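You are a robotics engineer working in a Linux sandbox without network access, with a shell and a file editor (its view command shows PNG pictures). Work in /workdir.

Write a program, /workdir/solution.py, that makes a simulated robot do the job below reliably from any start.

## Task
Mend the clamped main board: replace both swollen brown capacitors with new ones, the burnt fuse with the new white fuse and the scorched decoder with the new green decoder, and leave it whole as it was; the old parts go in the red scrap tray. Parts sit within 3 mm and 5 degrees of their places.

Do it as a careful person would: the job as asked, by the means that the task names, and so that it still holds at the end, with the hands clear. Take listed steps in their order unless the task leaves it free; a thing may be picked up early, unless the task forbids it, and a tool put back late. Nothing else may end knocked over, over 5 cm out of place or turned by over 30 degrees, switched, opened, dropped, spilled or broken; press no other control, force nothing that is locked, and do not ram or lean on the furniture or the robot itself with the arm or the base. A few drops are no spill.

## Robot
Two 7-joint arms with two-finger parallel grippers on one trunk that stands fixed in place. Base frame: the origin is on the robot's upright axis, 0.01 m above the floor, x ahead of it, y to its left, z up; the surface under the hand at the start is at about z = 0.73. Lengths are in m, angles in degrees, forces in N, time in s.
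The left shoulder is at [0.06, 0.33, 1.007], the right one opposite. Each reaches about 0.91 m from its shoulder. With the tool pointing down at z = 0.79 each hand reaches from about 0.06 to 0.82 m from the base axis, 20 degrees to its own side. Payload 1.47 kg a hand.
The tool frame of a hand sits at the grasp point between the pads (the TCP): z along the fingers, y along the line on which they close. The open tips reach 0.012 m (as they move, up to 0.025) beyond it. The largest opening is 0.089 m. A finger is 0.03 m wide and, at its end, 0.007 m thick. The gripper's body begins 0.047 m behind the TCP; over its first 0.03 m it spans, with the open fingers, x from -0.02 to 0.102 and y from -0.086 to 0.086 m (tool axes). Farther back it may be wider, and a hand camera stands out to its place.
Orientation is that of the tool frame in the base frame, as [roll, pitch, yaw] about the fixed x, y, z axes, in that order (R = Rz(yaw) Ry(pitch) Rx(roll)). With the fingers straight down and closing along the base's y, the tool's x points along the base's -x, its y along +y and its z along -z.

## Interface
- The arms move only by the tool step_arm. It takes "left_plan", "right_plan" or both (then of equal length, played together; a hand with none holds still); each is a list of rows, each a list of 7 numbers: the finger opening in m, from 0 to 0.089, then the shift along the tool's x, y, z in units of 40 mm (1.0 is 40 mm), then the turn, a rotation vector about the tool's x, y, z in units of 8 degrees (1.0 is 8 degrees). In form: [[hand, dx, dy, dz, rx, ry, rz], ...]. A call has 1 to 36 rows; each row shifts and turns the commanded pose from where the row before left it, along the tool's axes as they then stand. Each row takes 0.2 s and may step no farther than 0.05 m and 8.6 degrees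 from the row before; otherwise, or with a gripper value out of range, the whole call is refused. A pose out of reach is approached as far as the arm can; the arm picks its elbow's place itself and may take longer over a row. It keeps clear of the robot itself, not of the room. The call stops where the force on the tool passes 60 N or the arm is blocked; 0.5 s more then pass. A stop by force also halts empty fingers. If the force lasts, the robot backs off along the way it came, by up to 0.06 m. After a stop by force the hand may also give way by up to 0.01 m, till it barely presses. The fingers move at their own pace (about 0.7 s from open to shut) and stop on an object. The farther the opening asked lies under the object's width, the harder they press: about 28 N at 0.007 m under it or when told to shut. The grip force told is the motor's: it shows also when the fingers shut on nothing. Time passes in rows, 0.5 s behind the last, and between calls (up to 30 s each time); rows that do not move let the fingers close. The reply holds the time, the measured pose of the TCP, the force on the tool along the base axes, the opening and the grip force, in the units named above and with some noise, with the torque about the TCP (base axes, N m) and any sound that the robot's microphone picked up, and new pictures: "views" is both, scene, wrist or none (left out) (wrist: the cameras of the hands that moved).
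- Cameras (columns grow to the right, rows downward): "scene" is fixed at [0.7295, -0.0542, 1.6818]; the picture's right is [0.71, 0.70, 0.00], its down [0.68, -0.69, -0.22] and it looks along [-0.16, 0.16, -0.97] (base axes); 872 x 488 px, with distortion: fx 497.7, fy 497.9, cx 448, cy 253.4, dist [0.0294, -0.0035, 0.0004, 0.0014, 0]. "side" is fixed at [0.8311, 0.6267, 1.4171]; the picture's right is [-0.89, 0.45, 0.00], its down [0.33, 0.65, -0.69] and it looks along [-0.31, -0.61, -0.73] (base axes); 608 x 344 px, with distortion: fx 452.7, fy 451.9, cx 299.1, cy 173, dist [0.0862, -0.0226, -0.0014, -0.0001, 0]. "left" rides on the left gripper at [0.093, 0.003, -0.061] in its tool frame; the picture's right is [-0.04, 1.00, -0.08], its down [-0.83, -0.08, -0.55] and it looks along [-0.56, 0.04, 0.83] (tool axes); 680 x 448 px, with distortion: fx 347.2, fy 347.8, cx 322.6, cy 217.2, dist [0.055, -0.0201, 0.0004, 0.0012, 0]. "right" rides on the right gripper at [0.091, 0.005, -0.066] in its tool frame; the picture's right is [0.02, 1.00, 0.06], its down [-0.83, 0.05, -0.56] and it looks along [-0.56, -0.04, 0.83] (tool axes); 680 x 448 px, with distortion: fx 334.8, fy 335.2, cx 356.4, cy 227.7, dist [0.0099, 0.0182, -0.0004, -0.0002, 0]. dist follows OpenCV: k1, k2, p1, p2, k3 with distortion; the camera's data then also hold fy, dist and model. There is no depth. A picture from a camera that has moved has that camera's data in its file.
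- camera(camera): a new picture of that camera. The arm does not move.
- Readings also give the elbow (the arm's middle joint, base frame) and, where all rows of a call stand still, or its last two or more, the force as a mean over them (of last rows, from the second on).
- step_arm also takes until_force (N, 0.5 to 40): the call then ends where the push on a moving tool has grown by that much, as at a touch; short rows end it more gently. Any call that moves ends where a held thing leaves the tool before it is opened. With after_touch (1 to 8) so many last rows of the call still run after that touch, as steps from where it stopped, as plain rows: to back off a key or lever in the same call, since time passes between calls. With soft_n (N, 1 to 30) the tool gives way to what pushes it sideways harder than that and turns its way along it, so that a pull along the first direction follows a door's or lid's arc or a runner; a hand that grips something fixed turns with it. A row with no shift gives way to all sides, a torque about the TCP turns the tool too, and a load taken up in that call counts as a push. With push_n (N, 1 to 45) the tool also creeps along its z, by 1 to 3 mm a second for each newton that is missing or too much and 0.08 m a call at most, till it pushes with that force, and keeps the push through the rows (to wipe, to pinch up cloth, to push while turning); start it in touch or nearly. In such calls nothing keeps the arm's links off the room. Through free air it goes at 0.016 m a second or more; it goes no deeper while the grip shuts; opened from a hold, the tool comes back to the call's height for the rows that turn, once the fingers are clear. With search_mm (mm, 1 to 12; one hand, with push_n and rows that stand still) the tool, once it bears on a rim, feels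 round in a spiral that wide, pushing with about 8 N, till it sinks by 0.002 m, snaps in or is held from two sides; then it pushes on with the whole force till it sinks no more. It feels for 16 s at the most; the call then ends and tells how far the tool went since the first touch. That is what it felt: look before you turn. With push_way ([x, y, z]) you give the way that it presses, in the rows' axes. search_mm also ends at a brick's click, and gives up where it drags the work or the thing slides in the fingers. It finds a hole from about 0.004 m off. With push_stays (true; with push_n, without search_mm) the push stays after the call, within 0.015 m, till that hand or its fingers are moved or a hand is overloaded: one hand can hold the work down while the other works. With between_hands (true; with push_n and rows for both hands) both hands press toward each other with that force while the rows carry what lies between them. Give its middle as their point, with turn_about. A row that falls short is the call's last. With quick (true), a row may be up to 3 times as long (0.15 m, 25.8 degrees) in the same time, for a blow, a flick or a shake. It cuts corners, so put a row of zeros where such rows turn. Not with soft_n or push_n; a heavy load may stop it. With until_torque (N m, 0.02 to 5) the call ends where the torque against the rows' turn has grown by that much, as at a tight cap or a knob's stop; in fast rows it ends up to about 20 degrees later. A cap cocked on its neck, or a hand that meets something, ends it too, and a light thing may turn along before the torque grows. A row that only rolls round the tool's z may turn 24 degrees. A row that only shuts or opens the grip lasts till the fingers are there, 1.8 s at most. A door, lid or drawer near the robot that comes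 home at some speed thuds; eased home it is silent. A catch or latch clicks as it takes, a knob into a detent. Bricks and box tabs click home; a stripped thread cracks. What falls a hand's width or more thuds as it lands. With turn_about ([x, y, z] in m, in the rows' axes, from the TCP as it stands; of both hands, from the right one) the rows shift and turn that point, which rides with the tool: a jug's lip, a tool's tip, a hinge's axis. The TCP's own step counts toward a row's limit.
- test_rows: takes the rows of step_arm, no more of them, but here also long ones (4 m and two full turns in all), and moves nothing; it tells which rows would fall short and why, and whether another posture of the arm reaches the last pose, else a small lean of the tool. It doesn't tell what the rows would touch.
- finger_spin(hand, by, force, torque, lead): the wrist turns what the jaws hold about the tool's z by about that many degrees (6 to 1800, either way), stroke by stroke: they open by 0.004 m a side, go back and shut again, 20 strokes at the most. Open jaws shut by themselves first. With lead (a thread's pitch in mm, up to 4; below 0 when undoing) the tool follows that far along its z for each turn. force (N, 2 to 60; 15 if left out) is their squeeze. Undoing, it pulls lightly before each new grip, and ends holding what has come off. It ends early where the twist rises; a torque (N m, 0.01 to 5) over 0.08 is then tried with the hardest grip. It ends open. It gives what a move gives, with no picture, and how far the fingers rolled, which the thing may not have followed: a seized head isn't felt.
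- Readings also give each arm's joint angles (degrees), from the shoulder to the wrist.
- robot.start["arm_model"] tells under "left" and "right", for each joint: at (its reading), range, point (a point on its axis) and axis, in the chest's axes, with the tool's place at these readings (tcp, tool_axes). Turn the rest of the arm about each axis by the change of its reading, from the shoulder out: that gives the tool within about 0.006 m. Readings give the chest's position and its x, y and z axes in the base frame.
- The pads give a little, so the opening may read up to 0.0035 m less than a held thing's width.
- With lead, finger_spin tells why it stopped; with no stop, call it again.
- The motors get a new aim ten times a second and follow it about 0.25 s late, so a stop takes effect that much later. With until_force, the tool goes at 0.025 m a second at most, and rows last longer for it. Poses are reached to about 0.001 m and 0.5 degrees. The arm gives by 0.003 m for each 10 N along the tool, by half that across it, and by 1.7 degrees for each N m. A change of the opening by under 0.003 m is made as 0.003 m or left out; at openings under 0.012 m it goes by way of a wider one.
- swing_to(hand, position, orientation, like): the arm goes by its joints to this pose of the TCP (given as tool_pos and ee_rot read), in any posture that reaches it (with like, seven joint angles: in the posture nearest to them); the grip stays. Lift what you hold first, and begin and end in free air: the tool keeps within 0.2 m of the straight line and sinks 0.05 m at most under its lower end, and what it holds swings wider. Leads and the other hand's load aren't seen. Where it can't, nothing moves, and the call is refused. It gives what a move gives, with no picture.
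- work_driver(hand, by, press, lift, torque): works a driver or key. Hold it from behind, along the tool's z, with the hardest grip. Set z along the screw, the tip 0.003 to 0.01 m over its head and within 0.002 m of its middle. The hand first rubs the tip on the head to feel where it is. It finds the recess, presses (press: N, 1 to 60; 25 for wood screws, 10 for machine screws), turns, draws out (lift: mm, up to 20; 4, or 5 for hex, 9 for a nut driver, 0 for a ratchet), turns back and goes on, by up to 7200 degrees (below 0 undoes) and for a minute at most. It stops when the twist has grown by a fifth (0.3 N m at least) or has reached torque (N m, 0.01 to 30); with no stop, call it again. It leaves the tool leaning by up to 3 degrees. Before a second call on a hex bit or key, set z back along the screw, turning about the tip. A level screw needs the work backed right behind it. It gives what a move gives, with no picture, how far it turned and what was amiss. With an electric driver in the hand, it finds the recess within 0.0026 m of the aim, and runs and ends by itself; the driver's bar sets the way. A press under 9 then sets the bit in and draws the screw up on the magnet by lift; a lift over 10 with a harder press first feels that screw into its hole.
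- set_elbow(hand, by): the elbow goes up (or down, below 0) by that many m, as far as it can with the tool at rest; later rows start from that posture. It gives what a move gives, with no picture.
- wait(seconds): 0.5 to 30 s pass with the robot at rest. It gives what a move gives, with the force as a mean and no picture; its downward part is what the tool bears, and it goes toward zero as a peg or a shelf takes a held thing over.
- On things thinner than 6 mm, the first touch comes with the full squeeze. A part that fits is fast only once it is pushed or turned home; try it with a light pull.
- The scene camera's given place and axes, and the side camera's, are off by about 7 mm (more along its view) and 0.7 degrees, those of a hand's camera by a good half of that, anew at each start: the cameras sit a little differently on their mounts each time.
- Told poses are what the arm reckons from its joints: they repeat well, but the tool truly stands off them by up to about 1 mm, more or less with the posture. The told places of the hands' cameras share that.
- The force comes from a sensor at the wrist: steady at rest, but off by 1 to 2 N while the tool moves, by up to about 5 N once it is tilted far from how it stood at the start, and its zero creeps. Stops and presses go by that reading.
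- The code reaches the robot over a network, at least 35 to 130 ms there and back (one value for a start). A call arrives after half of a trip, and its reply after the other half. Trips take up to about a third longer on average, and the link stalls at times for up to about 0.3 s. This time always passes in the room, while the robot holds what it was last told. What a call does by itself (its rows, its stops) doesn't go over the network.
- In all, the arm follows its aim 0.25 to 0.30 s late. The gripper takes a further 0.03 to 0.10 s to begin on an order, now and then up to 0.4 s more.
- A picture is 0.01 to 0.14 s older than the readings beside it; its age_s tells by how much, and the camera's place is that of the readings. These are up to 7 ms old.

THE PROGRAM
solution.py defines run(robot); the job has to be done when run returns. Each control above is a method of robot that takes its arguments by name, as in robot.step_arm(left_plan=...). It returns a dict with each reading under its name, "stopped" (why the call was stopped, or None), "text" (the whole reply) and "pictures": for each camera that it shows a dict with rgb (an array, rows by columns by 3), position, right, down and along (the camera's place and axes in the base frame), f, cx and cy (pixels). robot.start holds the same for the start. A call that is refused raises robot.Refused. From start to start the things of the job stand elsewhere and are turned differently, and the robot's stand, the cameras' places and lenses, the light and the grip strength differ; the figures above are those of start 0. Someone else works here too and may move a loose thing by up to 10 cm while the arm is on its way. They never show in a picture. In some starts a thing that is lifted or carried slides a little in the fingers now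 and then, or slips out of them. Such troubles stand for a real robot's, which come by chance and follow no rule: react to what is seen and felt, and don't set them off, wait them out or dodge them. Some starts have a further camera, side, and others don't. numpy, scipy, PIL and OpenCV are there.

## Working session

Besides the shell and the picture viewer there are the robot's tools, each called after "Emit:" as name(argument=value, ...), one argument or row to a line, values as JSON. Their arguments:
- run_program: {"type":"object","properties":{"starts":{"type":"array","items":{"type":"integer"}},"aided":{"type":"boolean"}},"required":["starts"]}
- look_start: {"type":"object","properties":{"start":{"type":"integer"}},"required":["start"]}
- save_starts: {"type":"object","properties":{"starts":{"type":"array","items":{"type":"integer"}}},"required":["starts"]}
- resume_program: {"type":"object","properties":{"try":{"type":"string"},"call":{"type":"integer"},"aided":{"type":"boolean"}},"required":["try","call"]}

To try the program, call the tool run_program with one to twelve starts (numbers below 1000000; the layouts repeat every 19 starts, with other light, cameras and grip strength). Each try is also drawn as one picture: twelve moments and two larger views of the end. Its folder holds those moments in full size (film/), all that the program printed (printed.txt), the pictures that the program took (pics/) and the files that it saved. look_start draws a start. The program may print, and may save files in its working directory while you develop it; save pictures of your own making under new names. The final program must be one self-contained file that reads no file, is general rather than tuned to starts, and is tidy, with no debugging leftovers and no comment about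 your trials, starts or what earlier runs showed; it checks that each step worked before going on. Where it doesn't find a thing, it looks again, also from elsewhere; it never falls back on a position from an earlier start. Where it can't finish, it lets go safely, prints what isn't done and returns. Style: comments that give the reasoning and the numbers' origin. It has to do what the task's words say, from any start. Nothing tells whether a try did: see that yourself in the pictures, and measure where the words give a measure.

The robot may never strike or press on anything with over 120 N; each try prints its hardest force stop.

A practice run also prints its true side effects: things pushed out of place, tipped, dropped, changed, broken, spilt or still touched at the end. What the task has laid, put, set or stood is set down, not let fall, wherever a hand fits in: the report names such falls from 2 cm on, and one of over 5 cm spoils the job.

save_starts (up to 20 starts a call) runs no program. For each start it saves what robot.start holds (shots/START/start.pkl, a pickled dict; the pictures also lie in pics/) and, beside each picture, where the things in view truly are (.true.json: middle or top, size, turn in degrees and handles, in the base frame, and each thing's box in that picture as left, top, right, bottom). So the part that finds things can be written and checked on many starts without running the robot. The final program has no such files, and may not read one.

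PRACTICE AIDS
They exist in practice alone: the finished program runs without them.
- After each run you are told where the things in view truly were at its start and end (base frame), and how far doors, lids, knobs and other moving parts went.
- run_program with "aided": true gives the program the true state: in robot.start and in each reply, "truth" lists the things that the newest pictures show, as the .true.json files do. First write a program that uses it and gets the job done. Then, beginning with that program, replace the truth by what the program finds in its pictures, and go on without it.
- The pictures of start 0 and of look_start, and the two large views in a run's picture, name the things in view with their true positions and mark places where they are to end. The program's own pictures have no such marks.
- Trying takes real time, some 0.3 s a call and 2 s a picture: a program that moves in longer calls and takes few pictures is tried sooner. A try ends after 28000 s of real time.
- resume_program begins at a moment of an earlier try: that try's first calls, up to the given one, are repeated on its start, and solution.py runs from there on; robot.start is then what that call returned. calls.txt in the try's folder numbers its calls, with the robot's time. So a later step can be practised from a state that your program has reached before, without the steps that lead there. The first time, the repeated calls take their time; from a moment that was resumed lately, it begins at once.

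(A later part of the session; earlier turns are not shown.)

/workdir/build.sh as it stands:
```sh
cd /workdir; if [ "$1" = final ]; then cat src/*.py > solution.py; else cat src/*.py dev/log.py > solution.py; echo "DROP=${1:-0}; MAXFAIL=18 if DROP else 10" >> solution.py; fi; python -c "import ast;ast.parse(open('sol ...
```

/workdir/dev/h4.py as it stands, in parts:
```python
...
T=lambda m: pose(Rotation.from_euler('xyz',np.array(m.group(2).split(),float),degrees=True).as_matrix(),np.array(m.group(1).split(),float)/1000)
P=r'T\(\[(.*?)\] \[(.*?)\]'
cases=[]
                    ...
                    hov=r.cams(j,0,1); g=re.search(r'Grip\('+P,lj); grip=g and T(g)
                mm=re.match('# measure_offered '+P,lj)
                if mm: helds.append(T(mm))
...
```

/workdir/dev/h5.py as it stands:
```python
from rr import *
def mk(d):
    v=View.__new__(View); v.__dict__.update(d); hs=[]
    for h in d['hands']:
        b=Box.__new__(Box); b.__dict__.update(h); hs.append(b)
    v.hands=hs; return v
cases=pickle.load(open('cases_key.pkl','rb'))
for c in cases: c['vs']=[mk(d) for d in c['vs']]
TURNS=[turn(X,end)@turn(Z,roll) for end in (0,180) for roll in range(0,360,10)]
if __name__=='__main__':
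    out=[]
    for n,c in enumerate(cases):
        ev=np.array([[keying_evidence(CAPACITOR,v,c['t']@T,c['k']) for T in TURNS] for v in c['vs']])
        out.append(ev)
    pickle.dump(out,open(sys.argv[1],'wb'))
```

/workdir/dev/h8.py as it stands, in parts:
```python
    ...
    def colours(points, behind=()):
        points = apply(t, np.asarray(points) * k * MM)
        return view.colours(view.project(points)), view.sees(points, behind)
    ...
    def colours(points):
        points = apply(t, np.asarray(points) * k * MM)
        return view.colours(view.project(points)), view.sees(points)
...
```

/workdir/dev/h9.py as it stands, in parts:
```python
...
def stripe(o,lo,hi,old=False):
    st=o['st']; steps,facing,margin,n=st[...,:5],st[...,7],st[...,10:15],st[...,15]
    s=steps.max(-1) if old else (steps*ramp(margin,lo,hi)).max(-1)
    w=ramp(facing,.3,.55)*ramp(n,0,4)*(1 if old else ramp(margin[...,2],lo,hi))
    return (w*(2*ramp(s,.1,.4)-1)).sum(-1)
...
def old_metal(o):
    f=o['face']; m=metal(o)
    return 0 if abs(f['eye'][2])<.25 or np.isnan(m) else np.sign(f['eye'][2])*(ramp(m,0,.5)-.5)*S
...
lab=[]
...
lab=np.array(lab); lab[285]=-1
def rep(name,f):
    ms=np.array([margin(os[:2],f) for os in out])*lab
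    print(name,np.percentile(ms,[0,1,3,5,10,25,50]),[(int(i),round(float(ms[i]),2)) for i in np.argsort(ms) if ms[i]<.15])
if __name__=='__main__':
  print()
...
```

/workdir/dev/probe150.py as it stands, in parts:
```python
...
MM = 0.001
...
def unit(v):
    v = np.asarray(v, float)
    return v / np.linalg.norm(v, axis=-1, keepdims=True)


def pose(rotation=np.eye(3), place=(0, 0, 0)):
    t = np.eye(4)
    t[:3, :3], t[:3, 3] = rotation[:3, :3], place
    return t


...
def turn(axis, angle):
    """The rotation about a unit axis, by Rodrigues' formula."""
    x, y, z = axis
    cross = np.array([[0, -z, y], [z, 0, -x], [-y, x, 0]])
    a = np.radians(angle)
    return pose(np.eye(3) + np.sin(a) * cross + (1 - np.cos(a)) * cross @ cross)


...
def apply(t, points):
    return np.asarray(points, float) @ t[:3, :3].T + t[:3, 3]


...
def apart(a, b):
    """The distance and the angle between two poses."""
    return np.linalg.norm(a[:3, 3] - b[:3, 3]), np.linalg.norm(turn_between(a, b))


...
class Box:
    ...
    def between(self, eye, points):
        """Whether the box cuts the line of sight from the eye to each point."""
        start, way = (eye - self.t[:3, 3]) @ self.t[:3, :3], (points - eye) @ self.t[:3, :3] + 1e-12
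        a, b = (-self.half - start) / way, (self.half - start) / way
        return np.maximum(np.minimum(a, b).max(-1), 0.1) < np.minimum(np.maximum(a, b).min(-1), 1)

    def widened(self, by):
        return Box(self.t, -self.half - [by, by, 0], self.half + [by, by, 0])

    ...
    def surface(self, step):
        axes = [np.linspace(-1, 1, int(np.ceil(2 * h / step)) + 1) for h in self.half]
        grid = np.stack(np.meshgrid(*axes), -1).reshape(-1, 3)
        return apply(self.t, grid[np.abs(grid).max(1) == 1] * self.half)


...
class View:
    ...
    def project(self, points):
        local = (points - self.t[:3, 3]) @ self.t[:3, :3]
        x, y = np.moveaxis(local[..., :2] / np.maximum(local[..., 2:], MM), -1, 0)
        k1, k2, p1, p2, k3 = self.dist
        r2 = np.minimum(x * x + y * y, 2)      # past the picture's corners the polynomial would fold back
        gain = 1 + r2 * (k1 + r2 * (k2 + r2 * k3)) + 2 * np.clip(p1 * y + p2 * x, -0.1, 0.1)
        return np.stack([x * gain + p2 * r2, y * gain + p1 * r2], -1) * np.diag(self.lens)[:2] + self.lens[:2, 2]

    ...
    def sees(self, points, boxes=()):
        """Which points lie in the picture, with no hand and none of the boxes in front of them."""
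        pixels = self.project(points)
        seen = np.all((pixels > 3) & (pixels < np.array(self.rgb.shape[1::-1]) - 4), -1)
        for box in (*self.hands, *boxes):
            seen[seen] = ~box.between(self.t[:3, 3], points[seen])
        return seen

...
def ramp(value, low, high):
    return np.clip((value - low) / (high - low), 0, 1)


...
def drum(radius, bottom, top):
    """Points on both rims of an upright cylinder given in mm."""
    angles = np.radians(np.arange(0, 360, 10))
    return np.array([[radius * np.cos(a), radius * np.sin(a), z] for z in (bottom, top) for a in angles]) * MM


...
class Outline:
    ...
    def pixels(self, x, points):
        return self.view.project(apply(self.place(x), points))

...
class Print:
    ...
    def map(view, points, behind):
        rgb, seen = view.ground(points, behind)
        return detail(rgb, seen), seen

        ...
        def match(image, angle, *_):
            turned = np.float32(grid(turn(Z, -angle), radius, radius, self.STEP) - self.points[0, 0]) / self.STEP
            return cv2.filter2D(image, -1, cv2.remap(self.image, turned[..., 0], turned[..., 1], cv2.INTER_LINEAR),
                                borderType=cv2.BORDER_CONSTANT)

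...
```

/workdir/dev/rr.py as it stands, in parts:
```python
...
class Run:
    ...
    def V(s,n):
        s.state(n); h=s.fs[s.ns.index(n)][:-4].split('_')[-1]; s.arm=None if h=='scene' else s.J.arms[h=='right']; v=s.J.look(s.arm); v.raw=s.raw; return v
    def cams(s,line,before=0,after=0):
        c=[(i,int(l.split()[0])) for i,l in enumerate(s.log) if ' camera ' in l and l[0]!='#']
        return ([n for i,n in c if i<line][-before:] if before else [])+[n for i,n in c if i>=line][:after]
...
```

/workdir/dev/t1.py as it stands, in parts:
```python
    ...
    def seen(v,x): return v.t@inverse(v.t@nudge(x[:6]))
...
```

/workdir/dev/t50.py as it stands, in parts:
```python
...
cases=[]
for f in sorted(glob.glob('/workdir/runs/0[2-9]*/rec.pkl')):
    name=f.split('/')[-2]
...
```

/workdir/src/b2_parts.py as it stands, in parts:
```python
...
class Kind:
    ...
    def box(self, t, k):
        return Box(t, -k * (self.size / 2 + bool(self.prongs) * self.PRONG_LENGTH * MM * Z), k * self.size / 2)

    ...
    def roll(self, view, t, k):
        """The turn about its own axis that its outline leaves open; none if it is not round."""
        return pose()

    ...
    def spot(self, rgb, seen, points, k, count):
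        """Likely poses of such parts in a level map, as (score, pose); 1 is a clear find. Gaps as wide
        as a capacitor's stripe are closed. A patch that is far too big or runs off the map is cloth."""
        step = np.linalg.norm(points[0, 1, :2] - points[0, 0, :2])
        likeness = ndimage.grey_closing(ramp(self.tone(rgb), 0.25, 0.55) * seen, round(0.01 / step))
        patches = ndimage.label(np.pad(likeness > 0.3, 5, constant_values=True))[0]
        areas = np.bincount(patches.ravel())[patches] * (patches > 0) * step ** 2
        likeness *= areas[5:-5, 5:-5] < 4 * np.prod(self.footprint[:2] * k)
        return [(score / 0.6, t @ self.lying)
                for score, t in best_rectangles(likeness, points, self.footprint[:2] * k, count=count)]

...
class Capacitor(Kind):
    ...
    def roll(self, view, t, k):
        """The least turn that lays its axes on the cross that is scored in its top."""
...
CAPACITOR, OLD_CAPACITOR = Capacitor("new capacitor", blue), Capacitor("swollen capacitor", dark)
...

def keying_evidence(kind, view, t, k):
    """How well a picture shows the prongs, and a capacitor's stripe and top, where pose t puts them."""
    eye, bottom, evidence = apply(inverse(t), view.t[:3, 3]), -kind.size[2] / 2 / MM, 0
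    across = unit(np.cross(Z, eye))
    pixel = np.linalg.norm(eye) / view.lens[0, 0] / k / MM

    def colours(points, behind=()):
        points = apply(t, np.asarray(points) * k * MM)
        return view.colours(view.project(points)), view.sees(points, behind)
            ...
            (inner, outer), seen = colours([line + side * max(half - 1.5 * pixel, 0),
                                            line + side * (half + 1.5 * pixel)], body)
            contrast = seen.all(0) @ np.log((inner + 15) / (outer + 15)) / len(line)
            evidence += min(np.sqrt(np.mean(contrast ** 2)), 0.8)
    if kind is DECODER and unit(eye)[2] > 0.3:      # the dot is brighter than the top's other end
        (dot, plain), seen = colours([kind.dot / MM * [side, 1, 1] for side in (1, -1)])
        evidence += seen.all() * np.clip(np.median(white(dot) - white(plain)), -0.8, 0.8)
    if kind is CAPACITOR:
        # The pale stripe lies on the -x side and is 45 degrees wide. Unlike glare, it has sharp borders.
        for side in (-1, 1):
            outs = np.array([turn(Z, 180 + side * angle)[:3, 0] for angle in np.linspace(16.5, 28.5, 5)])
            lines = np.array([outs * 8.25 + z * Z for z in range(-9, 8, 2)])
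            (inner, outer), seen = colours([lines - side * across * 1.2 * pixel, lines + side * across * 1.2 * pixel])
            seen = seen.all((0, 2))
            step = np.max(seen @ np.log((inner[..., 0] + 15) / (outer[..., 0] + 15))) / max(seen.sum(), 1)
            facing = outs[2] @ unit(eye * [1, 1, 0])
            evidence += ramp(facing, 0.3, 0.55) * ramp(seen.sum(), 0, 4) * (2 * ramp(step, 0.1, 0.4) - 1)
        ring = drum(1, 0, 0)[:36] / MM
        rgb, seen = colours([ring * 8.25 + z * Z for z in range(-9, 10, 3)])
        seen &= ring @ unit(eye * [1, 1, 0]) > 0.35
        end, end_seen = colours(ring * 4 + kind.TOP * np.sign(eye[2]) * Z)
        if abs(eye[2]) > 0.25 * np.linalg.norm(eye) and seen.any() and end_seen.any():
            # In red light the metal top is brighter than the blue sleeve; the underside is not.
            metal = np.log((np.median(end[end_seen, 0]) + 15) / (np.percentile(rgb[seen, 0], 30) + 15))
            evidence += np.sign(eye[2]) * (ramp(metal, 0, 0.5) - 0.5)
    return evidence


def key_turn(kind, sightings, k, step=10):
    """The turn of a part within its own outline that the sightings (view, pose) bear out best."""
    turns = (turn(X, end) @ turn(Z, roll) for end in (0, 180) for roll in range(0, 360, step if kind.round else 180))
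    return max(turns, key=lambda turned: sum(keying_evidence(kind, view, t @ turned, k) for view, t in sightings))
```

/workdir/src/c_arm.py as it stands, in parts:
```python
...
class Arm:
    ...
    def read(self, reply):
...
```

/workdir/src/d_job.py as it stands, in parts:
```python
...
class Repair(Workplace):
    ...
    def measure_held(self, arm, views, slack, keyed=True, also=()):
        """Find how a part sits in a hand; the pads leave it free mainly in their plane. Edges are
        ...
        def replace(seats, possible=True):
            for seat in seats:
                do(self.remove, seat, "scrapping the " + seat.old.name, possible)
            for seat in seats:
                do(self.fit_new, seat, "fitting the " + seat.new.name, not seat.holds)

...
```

View /workdir/pics/m.png

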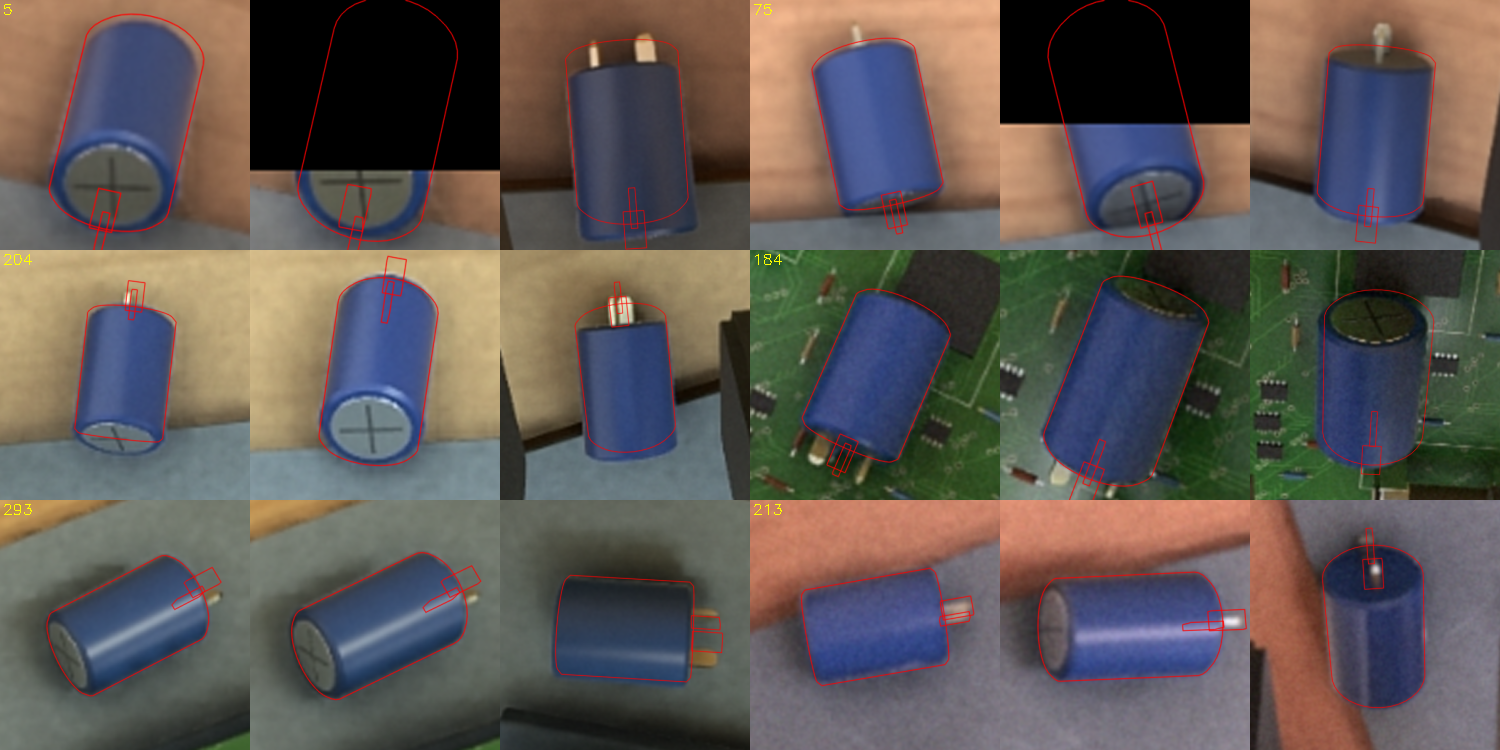

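```bash
cd /workdir/dev && cat > h10.py <<'E'
from h9 import *
print(); lab[5]=lab[75]=-1
ring = drum(1, 0, 0)[:36] / MM; R=np.arange(3,8.6,.5)
for c,os in zip(cases,out):
    for v,o in zip(c['vs'],os):
        z=o['face']['eye'][2]; p=apply(c['t'],np.array([ring*r+11.6*np.sign(z)*Z for r in R])*c['k']*MM)
        o['rgb'],o['seen']=v.colours(v.project(p)),v.sees(p)
def rim2(o,th=.7,mode=0):
    f=o['face']; rgb,seen=o['rgb'],o['seen']; ac=unit(np.cross(Z,f['eye'])); side=(abs(ring@ac)>th)&seen.all(0)
    if not side.any(): return np.nan
    b=np.log((rgb[...,2]+15)/(rgb[...,0]+15))[:,side]
    if mode==0: return np.mean(b[[7,9]].max(0)-b[3])
    if mode==1: return np.mean(b[[7,9,11]].max(0)-b[3])
    if mode==2: return np.mean(b[[7,9,11]].max(0)-b[[0,2,4]].max(0))
    if mode==3: return np.mean(b[[6,8,10]].max(0)-b[[0,2]].max(0))
def comb(wm,wr,lo,hi,e0,th,mode):
    def f(o):
        z=o['face']['eye'][2]; r=rim2(o,th,mode)
        return wm*old_metal(o)+(0 if abs(z)<e0 or np.isnan(r) else wr*np.sign(z)*(ramp(r,lo,hi)-.5)*S)
    return f
for mode in range(4):
  for a in ((0,2,0,.3,.15,.7),(0,2,0,.3,.25,.7),(0,2,-.1,.3,.15,.7),(0,2,-.1,.3,.2,.7)):
    g=comb(*a,mode); rep((mode,a),lambda o:o['pr']+stripe(o,2.5,4)+g(o))
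for a,b in((.15,.25),(.25,.35),(.35,.5),(.5,1)):
    for top in(1,-1):
        print(a,b,top,*[np.nanpercentile([rim2(o,.7,m) for os,l in zip(out,lab) for o in os if a<top*l*o['face']['eye'][2]<=b],[0,5,50,95,100]) for m in (0,3)])
E
python h10.py | cut -c1-200
```

```text
weak 2 0.72; weak 5 0.70; weak 9 -0.27; weak 75 0.34; weak 184 0.23; weak 271 -0.44; weak 285 0.52; weak 293 0.81; 
(0, (0, 2, 0, 0.3, 0.15, 0.7)) [-0.09  0.15  0.74  0.98  1.5   2.13  3.07] [(284, -0.09), (213, -0.05), (282, 0.05), (283, 0.15)]
(0, (0, 2, 0, 0.3, 0.25, 0.7)) [-0.05  0.4   0.69  0.95  1.34  2.07  2.89] [(213, -0.05)]
(0, (0, 2, -0.1, 0.3, 0.15, 0.7)) [0.28 0.53 0.76 1.21 1.64 2.16 2.78] []
(0, (0, 2, -0.1, 0.3, 0.2, 0.7)) [0.21 0.38 0.63 1.21 1.64 2.11 2.74] []
(1, (0, 2, 0, 0.3, 0.15, 0.7)) [0.11 0.33 0.96 1.14 1.63 2.24 3.11] [(284, 0.11)]
(1, (0, 2, 0, 0.3, 0.25, 0.7)) [0.24 0.4  0.87 1.14 1.61 2.15 2.94] []
(1, (0, 2, -0.1, 0.3, 0.15, 0.7)) [0.28 0.51 0.9  1.25 1.7  2.24 2.84] []
(1, (0, 2, -0.1, 0.3, 0.2, 0.7)) [0.15 0.38 0.65 1.25 1.71 2.17 2.8 ] [(217, 0.15)]
(2, (0, 2, 0, 0.3, 0.15, 0.7)) [-0.15  0.07  0.7   0.96  1.6   2.3   3.21] [(283, -0.15), (204, -0.11), (284, -0.06), (282, 0.07), (213, 0.08), (23, 0.13)]
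(2, (0, 2, 0, 0.3, 0.25, 0.7)) [-0.11  0.38  0.74  1.08  1.6   2.21  2.97] [(204, -0.11), (213, 0.08)]
(2, (0, 2, -0.1, 0.3, 0.15, 0.7)) [0.33 0.55 1.19 1.54 1.77 2.24 2.98] []
(2, (0, 2, -0.1, 0.3, 0.2, 0.7)) [0.33 0.5  1.19 1.49 1.78 2.17 2.91] []
(3, (0, 2, 0, 0.3, 0.15, 0.7)) [-0.22  0.17  0.64  1.07  1.62  2.25  3.03] [(217, -0.22), (283, -0.02)]
(3, (0, 2, 0, 0.3, 0.25, 0.7)) [-0.46  0.37  0.74  1.07  1.56  2.14  2.81] [(217, -0.46)]
(3, (0, 2, -0.1, 0.3, 0.15, 0.7)) [-0.97  0.23  0.71  1.03  1.59  2.2   2.8 ] [(217, -0.97), (24, -0.17), (216, -0.07)]
(3, (0, 2, -0.1, 0.3, 0.2, 0.7)) [-0.65  0.23  0.6   1.03  1.58  2.14  2.73] [(217, -0.65), (24, -0.17), (216, -0.07)]
0.15 0.25 1 [-0.12  0.07  0.14  0.25  0.32] [-0.04  0.08  0.16  0.29  0.38]
0.15 0.25 -1 [-0.06 -0.05 -0.    0.13  0.46] [-0.11 -0.09 -0.01  0.21  0.32]
0.25 0.35 1 [0.11 0.15 0.27 0.54 0.58] [0.13 0.18 0.31 0.58 0.64]
0.25 0.35 -1 [-0.14 -0.11 -0.02  0.13  0.27] [-0.12 -0.08  0.    0.16  0.25]
0.35 0.5 1 [0.05 0.17 0.33 0.6  0.67] [0.07 0.22 0.37 0.64 0.72]
0.35 0.5 -1 [-0.27 -0.13 -0.01  0.12  0.16] [-0.26 -0.11  0.03  0.18  0.25]
0.5 1 1 [0.   0.22 0.46 0.67 0.71] [0.   0.27 0.48 0.71 0.77]
0.5 1 -1 [-0.32 -0.2  -0.02  0.18  0.27] [-0.43 -0.14  0.01  0.19  0.34]
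```

```bash
cd /workdir/dev && cat ed.py && cat > e51.py <<'E'
from ed import *
f='/workdir/src/b2_parts.py'; s=open(f).read()
a=s.index("        # The pale stripe lies on the -x side"); b=s.index("    return evidence\n")
s=s[:a]+'''        # The pale stripe lies on the -x side and is 45 degrees wide. Unlike glare, it has sharp borders;
        # but so has the can's outline, whose blur reaches in by 3 pixels.
        for side in (-1, 1):
            outs = np.array([turn(Z, 180 + side * angle)[:3, 0] for angle in np.linspace(16.5, 28.5, 5)])
            lines = np.array([outs * 8.25 + z * Z for z in range(-9, 8, 2)])
            (inner, outer), seen = colours([lines - side * across * 1.2 * pixel, lines + side * across * 1.2 * pixel])
            seen, inside = seen.all((0, 2)), ramp(8.25 * (1 - abs(outs @ across)) / pixel, 2.5, 4) * (outs @ eye > 0)
            step = np.max(inside * (seen @ np.log((inner[..., 0] + 15) / (outer[..., 0] + 15)))) / max(seen.sum(), 1)
            evidence += inside[2] * ramp(seen.sum(), 0, 4) * (2 * ramp(step, 0.1, 0.4) - 1)
        # Both ends mirror what lies before them, but only the top has a rim that is bluer than its middle.
        spokes = np.array([apply(turn(Z, angle), side * across) for angle in range(-40, 41, 10) for side in (-1, 1)])
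        rgb, seen = colours([spokes * radius + kind.TOP * np.sign(eye[2]) * Z for radius in (3, 4, 5, 6.5, 7.5, 8.5)])
        if abs(unit(eye)[2]) > 0.15 and seen.all(0).any():
            blueness = np.log((rgb[..., 2] + 15) / (rgb[..., 0] + 15))[:, seen.all(0)]
            rim = np.mean(blueness[3:].max(0) - blueness[:3].max(0))       # about 0.3 on top and 0 underneath
            evidence += np.sign(eye[2]) * (2 * ramp(rim, -0.1, 0.3) - 1)
'''+s[b:]
open(f,'w').write(s)
E
cp ../src/b2_parts.py b2_before51.txt && python e51.py && cat > h11.py <<'E'
from rr import *
from multiprocessing import Pool
import re,warnings; warnings.simplefilter('ignore')
src=open('b2_before51.txt').read(); a=src.index('def keying_evidence'); b=src.index('def key_turn')
exec(src[a:b].replace('def keying_evidence','def old_evidence'))
T=lambda m: pose(Rotation.from_euler('xyz',np.array(m.group(2).split(),float),degrees=True).as_matrix(),np.array(m.group(1).split(),float)/1000)
P=r'T\(\[(.*?)\] \[(.*?)\]'
def work(name):
    res=[]
    try: r=Run(name)
    except Exception: return res
    if r.R.rstrip('/').split('/')[-1]!=name: return res
    for i,l in enumerate(r.log):
        if l.startswith('# >> hand_over') and 'capacitor' in l:
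            js=[]
            for j in range(i+1,len(r.log)):
                if r.log[j].startswith('# >>'): break
                if r.log[j].startswith('# measure_offered'): js.append(j)
            if len(js)<2: continue
            final=T(re.match('# measure_offered '+P,r.log[js[1]])); row=[name,i]
            for j,cnt in zip(js,(1,2)):
                ns=r.cams(j,cnt); vs=[r.V(n) for n in ns]; giver=[a for a in r.J.arms if a.load][0]; k=r.B.k
                poses=r.J.measure_held(giver,vs,1,cnt>1)
                if poses is None: break
                rolled=CAPACITOR.roll(vs[1],poses[1],k) if cnt>1 else pose()
                for v,p in zip(vs,poses):
                    pts=CAPACITOR.box(p,k).widened(.008).surface(.004); v.hands=[h for h in v.hands if h.between(v.t[:3,3],pts).any()]
                turns=[turn(X,en)@turn(Z,ro) for en in(0,180) for ro in range(0,360,90 if cnt>1 else 10)]
                good=np.array([apart(giver.held@rolled@t,final)[1]<44 for t in turns])
                for f in(old_evidence,keying_evidence):
                    s=np.array([sum(f(CAPACITOR,v,p@rolled@t,k) for v,p in zip(vs,poses)) for t in turns])
                    row.append(s[good].max(initial=-9)-s[~good].max())
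            else: res.append(row+[ns])
    return res
if __name__=='__main__':
    cv2.setNumThreads(0)
    names=[f.split('/')[-2] for f in sorted(glob.glob('/workdir/runs/0[2-9]*/rec.pkl'))]
    with Pool(2) as p: out=sum(p.map(work,names,1),[])
    pickle.dump(out,open('ho.pkl','wb')); m=np.array([o[2:6] for o in out]); print(len(m)); print(np.percentile(m,[0,2,5,10,25,50],axis=0).T)
    for o in out:
        if min(o[2:4])<0 or min(o[4:6])<.5: print(o[0],o[1],np.round(o[2:6],2),o[6])
E
time OMP_NUM_THREADS=1 python h11.py
```

```text
import re
def sub(f,a,b,n=1):
    f='/workdir/src/'+f+'.py' if '/' not in f else f; s=open(f).read(); assert a in s,(f,a[:60]); open(f,'w').write(s.replace(a,b) if n==0 else s.replace(a,b,n))
def method(f,name,text,nth=0):
    """replace a def (with its indentation) by text"""
    f='/workdir/src/'+f+'.py'; s=open(f).read(); m=list(re.finditer(r'^( *)def %s\('%name,s,re.M))[nth]; ind=len(m.group(1))
    e=re.compile(r'\n+(?= {0,%d}\S)'%ind).search(s,m.end()); end=e.start() if e else len(s.rstrip('\n'))
    open(f,'w').write(s[:m.start()]+text.strip('\n')+s[end:] if text else s[:m.start()]+s[end:].lstrip('\n'))
116
[[-1.47 -0.92 -0.67 -0.29  0.15  0.55]
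 [-1.47 -0.92 -0.82 -0.34  0.14  0.51]
 [-1.29  0.11  0.38  0.65  1.01  1.5 ]
 [-1.12  0.11  0.38  0.73  1.02  1.44]]
020_start13 393 [-0.29 -0.29 -1.29 -1.12] [289, 290]
020_start15 328 [-0.52 -0.52 -0.98 -0.45] [254, 255]
020_start15 476 [ 0.51 -0.83  1.81  1.03] [356, 357]
020_start17 236 [-0.16 -0.16  1.08  1.08] [182, 183]
021_start1 539 [-0.4  -0.4   0.75  0.75] [358, 359]
021_start5 547 [-0.58 -0.6   0.35  0.35] [376, 377]
026_start100 254 [-0.94 -0.94  1.88  1.93] [193, 194]
026_start101 234 [-0.   -0.    0.25  0.25] [177, 178]
026_start105 379 [-0.86 -0.86  1.47  1.47] [265, 266]
026_start107 385 [-1.   -1.    1.66  1.66] [289, 290]
027_start105 599 [-0.82 -0.82  1.98  1.98] [404, 405]
028_start105 321 [-0.87 -0.87  1.93  1.93] [230, 231]
028_start109 594 [-1.47 -1.47  0.05  0.05] [346, 347]
029_start111 542 [ 0.31 -0.09  1.85  1.27] [341, 342]
029_start112 1102 [-0.57 -0.57  0.45  0.45] [746, 747]
029_start113 964 [-0.28 -0.28  2.63  2.63] [437, 438]
030_start115 255 [-0.12 -0.12  1.52  1.52] [197, 198]
030_start119 192 [-0.62 -0.62  1.58  1.58] [149, 150]
030_start120 228 [-0.3  -0.23  0.33  0.33] [174, 175]
032_start129 432 [-0.03 -0.03  1.64  1.64] [321, 322]
034_start137 378 [-0.2  -0.2   0.39  0.39] [281, 282]
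041_start156 861 [ 0.12 -0.19  2.6   2.72] [594, 595]
real	0m39.045s
user	1m13.352s
sys	0m1.267s
```

```bash
cd /workdir/dev && python - <<'E' | cut -c1-200
s=open('h10.py').read(); exec(s[:s.index('for mode in range(4)')])
g=comb(0,2,-.1,.3,.15,.7,2)
for lo,hi in((1.5,3),(2,3),(2,3.5),(2.5,4)): rep((lo,hi),lambda o:o['pr']+stripe(o,lo,hi)+g(o))
E
sed -i 's|/ pixel, 2.5, 4) \* (outs|/ pixel, 2, 3.5) * (outs|' ../src/b2_parts.py; OMP_NUM_THREADS=1 python h11.py | awk 'NR<6 || 1' | head -30; cat prof.py; python prof.py 45 | cut -c1-260
```

```text
weak 2 0.72; weak 5 0.70; weak 9 -0.27; weak 75 0.34; weak 184 0.23; weak 271 -0.44; weak 285 0.52; weak 293 0.81; 
(1.5, 3) [0.21 0.53 1.06 1.41 1.67 2.22 2.88] []
(2, 3) [0.23 0.53 1.06 1.41 1.67 2.22 2.87] []
(2, 3.5) [0.38 0.55 1.06 1.49 1.76 2.24 2.95] []
(2.5, 4) [0.33 0.55 1.19 1.54 1.77 2.24 2.98] []
116
[[-1.47 -0.92 -0.67 -0.29  0.15  0.55]
 [-1.47 -0.92 -0.82 -0.46  0.14  0.52]
 [-1.29  0.11  0.38  0.65  1.01  1.5 ]
 [-1.35  0.11  0.38  0.65  1.02  1.48]]
020_start13 393 [-0.29 -0.29 -1.29 -1.35] [289, 290]
020_start15 328 [-0.52 -0.52 -0.98 -0.73] [254, 255]
020_start15 476 [ 0.51 -0.83  1.81  1.03] [356, 357]
020_start17 236 [-0.16 -0.16  1.08  1.08] [182, 183]
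021_start1 539 [-0.4  -0.4   0.75  0.75] [358, 359]
021_start5 547 [-0.58 -0.58  0.35  0.35] [376, 377]
026_start100 254 [-0.94 -0.94  1.88  1.93] [193, 194]
026_start101 234 [-0.   -0.    0.25  0.25] [177, 178]
026_start105 379 [-0.86 -0.86  1.47  1.47] [265, 266]
026_start107 385 [-1.   -1.    1.66  1.66] [289, 290]
027_start105 599 [-0.82 -0.82  1.98  1.98] [404, 405]
028_start105 321 [-0.87 -0.87  1.93  1.93] [230, 231]
028_start109 594 [-1.47 -1.47  0.05  0.05] [346, 347]
029_start112 1102 [-0.57 -0.57  0.45  0.45] [746, 747]
029_start113 964 [-0.28 -0.28  2.63  2.63] [437, 438]
030_start115 255 [-0.12 -0.12  1.52  1.52] [197, 198]
030_start117 395 [0.23 0.23 0.6  0.39] [274, 275]
030_start119 192 [-0.62 -0.62  1.58  1.58] [149, 150]
030_start120 228 [-0.3  -0.52  0.33  0.33] [174, 175]
032_start129 432 [-0.03 -0.03  1.64  1.64] [321, 322]
034_start137 378 [-0.2  -0.2   0.39  0.39] [281, 282]
041_start156 861 [ 0.12 -0.07  2.6   2.82] [594, 595]
import glob,re,sys,numpy as np
rows=[]
for f in sorted(glob.glob('/workdir/runs/0[2-9]*/log.txt')):
    run=f.split('/')[-2]
    if int(run[:3])<int(sys.argv[1]): continue
    L=open(f).read().split('\n'); on=False; cur=None; z=None; group=[]
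    for l in L:
        if l.startswith('# >> set_in'): on='capacitor' in l; cur=None; group=[]; pressing=False
        if not on: continue
        m=re.match(r'\d+ [\d.]+ st . .*?\[(.*?)\] F \[(.*?)\]',l)
        if m: p=np.array(m.group(1).split(),float); F=np.array(m.group(2).split(),float)
        if l.startswith('# settle') and not pressing: home=p[2]-float(re.search(r'\[(.*?)\]',l).group(1).split()[2])-10; F0=F[2]
        if l.startswith('# >> press_home'): pressing=True
        if m and 'TOUCH' in l and not pressing: cur=dict(run=run.replace('_start',':')[1:],pts=[],end='',n=len(group)); rows.append(cur); group.append(cur)
        if m and cur and 'sight' not in cur: cur['pts'].append((F[2]-F0,p[2]-home))
        s=re.search(r'^# sight.*off T\(\[(.*?)\]',l)
        if s and cur and 'sight' not in cur: cur['sight']=s.group(1)
        if 'snap' in l and l[0]!='#' and cur:
            n=re.search(r'push_n=(\d+)',l); cur['end']=('press snap '+(n.group(1) if n else '<27')) if pressing else 'snap'; on=False
        if l.startswith('# FAILED'): on=False
out=[]
for r in rows:
    P=np.array(r['pts']); h=lambda f: next(('%4.1f'%z for F,z in P if F>=f),'   -')
    if r['n']<2: out.append((P[:,0].max(),'%-7s #%d %4.1f |%s| max %2.0f  %s %s'%(r['run'],r['n'],P[0,1],' '.join(h(f) for f in(4,8,12,16,20,24)),P[:,0].max(),r.get('sight',''),r['end'])))
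print(len(out),'touch heights',np.percentile([r['pts'][0][1] for r in rows],[5,25,50,75,95]).round(1))
print(*[o for m,o in out if m>16][-44:],sep='\n')
print('FULL')
for r in rows:
    if int(sys.argv[1])>40: print(r['run'],r['n'],' '.join('%.0f:%.1f'%p for p in r['pts'][-19:]),'|',r.get('sight'),r['end'])
8 touch heights [6.3 6.5 6.6 6.6 7. ]
45:112  #0  6.2 | 5.9  5.0  4.7  3.9  3.8  1.4| max 26  0.4 0.1 3.0 press snap 37
45:112  #0  7.1 | 6.7  5.5  5.3  3.1  3.1  3.0| max 27  0.5 0.8 3.4 press snap 38
45:145  #0  6.5 | 5.9  4.7  4.4  2.0  2.0  1.9| max 26  0.1 -0.1 2.2 press snap 30
45:145  #0  6.6 | 6.1  5.3  4.9  4.3  4.2  1.2| max 25  -0.2 -0.0 2.8 press snap 37
45:156  #0  6.5 | 6.0  5.2  4.8  2.9    -    -| max 19  -0.1 0.3 5.6 
45:156  #1  6.7 | 6.0  5.5  4.8  2.9  1.8    -| max 22  -0.5 -0.2 2.4 press snap 38
45:156  #0  6.6 | 6.2  5.6  4.8  3.4    -    -| max 20  0.3 0.4 6.1 
45:156  #1  6.6 | 5.3  4.4  4.3  2.2  1.1    -| max 21  -0.5 -0.3 1.5 press snap 37
FULL
45:112 0 11:4.8 13:4.7 13:4.5 14:4.5 15:3.9 14:3.9 17:3.9 18:3.9 18:3.8 21:3.8 17:1.4 20:1.4 21:1.4 24:1.4 26:1.4 9:1.5 3:1.5 2:1.7 1:1.9 | 0.4 0.1 3.0 press snap 37
45:112 0 8:6.0 10:5.5 12:5.3 12:5.2 13:5.2 14:5.1 12:3.1 13:3.1 16:3.1 19:3.1 20:3.1 22:3.1 23:3.0 25:3.0 27:2.7 11:2.8 3:2.8 3:2.9 1:2.9 | 0.5 0.8 3.4 press snap 38
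45:145 0 6:5.1 8:4.8 8:4.7 11:4.7 12:4.4 12:4.4 15:4.3 12:2.1 12:2.0 16:2.0 17:2.0 18:2.0 20:2.0 23:2.0 24:1.9 26:1.9 10:2.0 6:2.0 1:2.0 | 0.1 -0.1 2.2 press snap 30
45:145 0 8:5.4 10:5.3 11:5.0 13:4.9 11:4.8 15:4.8 14:4.3 17:4.3 18:4.3 20:4.2 20:4.2 22:4.1 18:1.2 19:1.2 22:1.2 25:1.2 8:1.3 3:1.3 1:1.6 | -0.2 -0.0 2.8 press snap 37
45:156 0 5:5.8 6:5.7 7:5.3 9:5.2 10:5.0 12:4.8 11:4.4 13:4.4 15:4.3 13:2.9 16:2.9 16:2.9 18:2.4 18:1.2 18:0.2 19:-1.9 7:-1.6 3:-0.7 2:-0.2 | -0.1 0.3 5.6 
45:156 1 7:5.5 8:5.5 10:5.2 12:5.1 11:5.0 14:4.8 15:4.7 12:2.9 14:2.9 16:2.9 18:2.9 20:2.4 20:1.8 21:1.0 21:-0.5 22:-1.9 10:-2.0 4:-1.9 -0:-1.3 | -0.5 -0.2 2.4 press snap 38
45:156 0 5:6.0 8:5.6 10:5.0 11:4.9 12:4.8 12:4.6 15:4.5 11:3.4 15:3.4 16:3.4 18:3.1 18:2.1 18:1.2 18:-0.2 20:-1.8 6:-1.8 4:-1.2 2:-0.8 1:0.1 | 0.3 0.4 6.1 
45:156 1 6:5.3 7:4.9 8:4.8 10:4.4 12:4.4 12:4.3 14:4.3 16:4.2 12:2.2 16:2.2 16:2.2 19:2.2 20:2.0 21:1.1 21:-0.9 21:-2.0 7:-1.7 3:-1.7 1:-1.7 | -0.5 -0.3 1.5 press snap 37
```

```bash
cd /workdir && sh build.sh final && python dev/lint.py; awk 'length>120{print FILENAME": "FNR}' solution.py; sh build.sh
```

```text
unused local edges {'x'}
unused local roll {'k', 't', 'view'}
unused local doubt {'k', 't', 'view'}
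stored, never read []
no doc: unit(2) pose(3) shift(1) inverse(1) apply(1) blend(2) heading(1) ramp(1) green(1) blue(1) white(1) dark(1) scaled(1) run(4) widened(1) corners(1) surface(3) project(6) colours(4) pixels(1) edges(1) around(1) map(2) on(1) box(1) outlines(1) colours(2) boxes(1) seated(1) tray_walls(3) off_mat(1) over_board(1) in_tray(1) mat_colour(1) read(9) reaches(1) move_by(1) set_grip(2) pressure(1) other(1) nearest(1) was_blocked(1) load_boxes(1) match(3) corrected(1) board(1) place(1) outdated(2) loose(1) before(1) best_grip(5) hand(1) do(3) replace(4)
3 blanks at [] trailing 0
```

Emit:
run_program(
  starts=[109,164,145,156],
)

```text
start 109: the program ran to its end; ended at 1049 s after 680 calls; force stops 0; side effects: none; picture: runs/046_start109/film.png
truly, at the start (base frame, m): clamped main board middle [0.606, 0.003, 0.764], turned -90.0 degrees; new blue capacitor middle [0.723, 0.043, 0.748], turned -144.0 degrees; new blue capacitor middle [0.712, 0.106, 0.748], turned -88.0 degrees; new white fuse middle [0.542, 0.214, 0.748], turned 148.0 degrees; new green decoder middle [0.471, 0.037, 0.746], turned 9.0 degrees; tin shield cover middle [0.623, -0.044, 0.787], turned -90.0 degrees; swollen brown capacitor middle [0.579, 0.067, 0.789], turned -90.0 degrees; swollen brown capacitor middle [0.636, 0.067, 0.789], turned -90.0 degrees; burnt fuse middle [0.569, 0.005, 0.779], turned -90.0 degrees; red scrap tray top [0.604, -0.255, 0.749], turned -91.0 degrees; red scrap tray middle [0.604, -0.255, 0.759], turned -91.0 degrees; slate work mat middle [0.584, -0.015, 0.747], turned -91.0 degrees; blue cloth middle [0.549, -0.525, 0.758], its own corners [[0.678, -0.577, 0.738], [0.634, -0.501, 0.738], [0.487, -0.461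, 0.738], [0.417, -0.603, 0.759]], 28% lying open
truly, at the end (base frame, m): clamped main board middle [0.606, 0.003, 0.764], turned -90.0 degrees; new blue capacitor middle [0.579, 0.068, 0.789], turned -90.0 degrees; new blue capacitor middle [0.636, 0.067, 0.789], turned -92.0 degrees; new white fuse middle [0.569, 0.005, 0.779], turned 90.0 degrees; new green decoder middle [0.623, -0.044, 0.785], turned -91.0 degrees; tin shield cover middle [0.623, -0.044, 0.787], turned -90.0 degrees; swollen brown capacitor middle [0.633, -0.293, 0.76], turned -94.0 degrees; swollen brown capacitor middle [0.584, -0.233, 0.76], turned -141.0 degrees; burnt fuse middle [0.56, -0.269, 0.752], turned -95.0 degrees; scorched decoder middle [0.599, -0.285, 0.753], turned -100.0 degrees; red scrap tray top [0.604, -0.255, 0.749], turned -91.0 degrees; blue cloth middle [0.549, -0.525, 0.758], its own corners [[0.678, -0.577, 0.738], [0.634, -0.501, 0.738], [0.487, -0.461, 0.738], [0.417, -0.603, 0.759]], 28% lying open; red scrap tray middle [0.604, -0.255, 0.759], turned -91.0 degrees
Trouble: the new capacitor has slipped away
The board is mended.

start 164: the program ran to its end; ended at 1049 s after 711 calls; force stops 1, the hardest at 60 N; side effects: none; picture: runs/046_start164/film.png
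truly, at the start (base frame, m): clamped main board middle [0.616, -0.044, 0.765], turned -86.0 degrees; new blue capacitor middle [0.729, -0.108, 0.757], turned 117.0 degrees; new blue capacitor middle [0.718, 0.069, 0.757], turned 128.0 degrees; new white fuse middle [0.733, 0.237, 0.742], turned -167.0 degrees; new green decoder middle [0.492, 0.121, 0.743], turned 168.0 degrees; tin shield cover middle [0.636, -0.087, 0.787], turned -86.0 degrees; swollen brown capacitor middle [0.586, 0.016, 0.789], turned -86.0 degrees; swollen brown capacitor middle [0.64, 0.02, 0.789], turned -86.0 degrees; burnt fuse middle [0.581, -0.044, 0.78], turned -86.0 degrees; red scrap tray top [0.677, -0.29, 0.751], turned -86.0 degrees; slate work mat middle [0.639, -0.062, 0.748], turned -86.0 degrees
truly, at the end (base frame, m): clamped main board middle [0.616, -0.044, 0.765], turned -86.0 degrees; new blue capacitor middle [0.64, 0.02, 0.789], turned -85.0 degrees; new blue capacitor middle [0.586, 0.017, 0.789], turned -85.0 degrees; new white fuse middle [0.58, -0.044, 0.779], turned 94.0 degrees; new green decoder middle [0.636, -0.087, 0.785], turned -85.0 degrees; tin shield cover middle [0.636, -0.087, 0.787], turned -86.0 degrees; swollen brown capacitor middle [0.642, -0.295, 0.761], turned -96.0 degrees; swollen brown capacitor middle [0.701, -0.297, 0.761], turned -76.0 degrees; burnt fuse middle [0.672, -0.264, 0.754], turned -126.0 degrees; scorched decoder middle [0.668, -0.321, 0.755], turned -109.0 degrees; red scrap tray top [0.677, -0.29, 0.751], turned -86.0 degrees; red scrap tray middle [0.677, -0.29, 0.761], turned -86.0 degrees; blue cloth middle [0.648, -0.574, 0.76], its own corners [[0.781, -0.614, 0.74], [0.731, -0.541, 0.74], [0.58, -0.515, 0.74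], [0.523, -0.663, 0.761]], 28% lying open
Trouble: the left hand missed the new decoder
The board is mended.

start 145: the program ran to its end; ended at 914 s after 623 calls; force stops 0; side effects: none; picture: runs/046_start145/film.png
truly, at the start (base frame, m): clamped main board middle [0.616, -0.043, 0.765], turned -86.0 degrees; new blue capacitor middle [0.736, -0.135, 0.757], turned 39.0 degrees; new blue capacitor middle [0.71, 0.089, 0.757], turned -169.0 degrees; new white fuse middle [0.733, 0.238, 0.742], turned -167.0 degrees; new green decoder middle [0.492, 0.122, 0.743], turned 168.0 degrees; tin shield cover middle [0.636, -0.087, 0.787], turned -86.0 degrees; swollen brown capacitor middle [0.586, 0.017, 0.789], turned -86.0 degrees; swollen brown capacitor middle [0.64, 0.02, 0.789], turned -86.0 degrees; burnt fuse middle [0.581, -0.044, 0.78], turned -86.0 degrees; red scrap tray top [0.677, -0.29, 0.751], turned -86.0 degrees; slate work mat middle [0.639, -0.062, 0.748], turned -86.0 degrees; red scrap tray middle [0.677, -0.29, 0.761], turned -86.0 degrees
truly, at the end (base frame, m): clamped main board middle [0.617, -0.043, 0.765], turned -86.0 degrees; new blue capacitor middle [0.641, 0.02, 0.789], turned -86.0 degrees; new blue capacitor middle [0.586, 0.017, 0.789], turned -85.0 degrees; new white fuse middle [0.581, -0.043, 0.78], turned 94.0 degrees; new green decoder middle [0.637, -0.087, 0.785], turned -87.0 degrees; tin shield cover middle [0.637, -0.087, 0.787], turned -86.0 degrees; swollen brown capacitor middle [0.655, -0.341, 0.761], turned 114.0 degrees; swollen brown capacitor middle [0.65, -0.259, 0.761], turned 101.0 degrees; burnt fuse middle [0.687, -0.302, 0.754], turned -126.0 degrees; scorched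 decoder middle [0.713, -0.259, 0.755], turned -86.0 degrees; red scrap tray top [0.677, -0.29, 0.751], turned -86.0 degrees; red scrap tray middle [0.677, -0.29, 0.761], turned -86.0 degrees; blue cloth middle [0.649, -0.573, 0.76], its own corners [[0.781, -0.613, 0.74], [0.731, -0.541, 0.74], [0.581, -0.515, 0.74], [0.523, -0.662, 0.761]], 28% lying open
The board is mended.

start 156: the program ran to its end; ended at 1047 s after 726 calls; force stops 0; side effects: none; picture: runs/046_start156/film.png
truly, at the start (base frame, m): clamped main board middle [0.617, -0.026, 0.768], turned -92.0 degrees; new blue capacitor middle [0.74, -0.036, 0.753], turned 89.0 degrees; new blue capacitor middle [0.8, 0.192, 0.753], turned -15.0 degrees; new white fuse middle [0.547, 0.236, 0.753], turned -108.0 degrees; new green decoder middle [0.516, -0.032, 0.754], turned 20.0 degrees; tin shield cover middle [0.633, -0.074, 0.792], turned -92.0 degrees; swollen brown capacitor middle [0.593, 0.039, 0.793], turned -92.0 degrees; swollen brown capacitor middle [0.649, 0.036, 0.793], turned -92.0 degrees; burnt fuse middle [0.58, -0.023, 0.784], turned -92.0 degrees; red scrap tray top [0.645, -0.255, 0.754], turned -89.0 degrees; slate work mat middle [0.616, -0.017, 0.751], turned -89.0 degrees; red scrap tray middle [0.645, -0.255, 0.763], turned -89.0 degrees
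truly, at the end (base frame, m): clamped main board middle [0.617, -0.026, 0.768], turned -93.0 degrees; new blue capacitor middle [0.649, 0.037, 0.793], turned -93.0 degrees; new blue capacitor middle [0.593, 0.039, 0.793], turned -92.0 degrees; new white fuse middle [0.581, -0.023, 0.784], turned -93.0 degrees; new green decoder middle [0.633, -0.074, 0.79], turned -92.0 degrees; tin shield cover middle [0.633, -0.074, 0.792], turned -93.0 degrees; swollen brown capacitor middle [0.644, -0.249, 0.764], turned -134.0 degrees; swollen brown capacitor middle [0.671, -0.275, 0.764], turned -142.0 degrees; burnt fuse middle [0.598, -0.287, 0.757], turned -89.0 degrees; scorched decoder middle [0.642, -0.29, 0.757], turned -90.0 degrees; red scrap tray top [0.645, -0.255, 0.754], turned -89.0 degrees; blue cloth middle [0.602, -0.528, 0.763], its own corners [[0.733, -0.574, 0.743], [0.687, -0.5, 0.743], [0.537, -0.467, 0.743], [0.473, -0.611, 0.764]], 28% lying open; red scrap tray middle [0.645, -0.255, 0.763], turned -89.0 degrees
The board is mended.
```

```bash
cd /workdir && sh build.sh final && cp solution.py dev/final_047.py && tail -8 solution.py && grep -n "open(\|pickle\|DROP\|import" solution.py
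```

```text
        return undone


def run(robot):
    repair = Repair(robot)
    undone = repair.mend()
    repair.let_go()
    print("Not done: " + "; ".join(undone) if undone else "The board is mended.")
14:import itertools
15:from contextlib import suppress
16:from functools import lru_cache
18:import cv2
19:import numpy as np
20:from scipy import ndimage
21:from scipy.spatial.distance import cdist
22:from scipy.spatial.transform import Rotation
```

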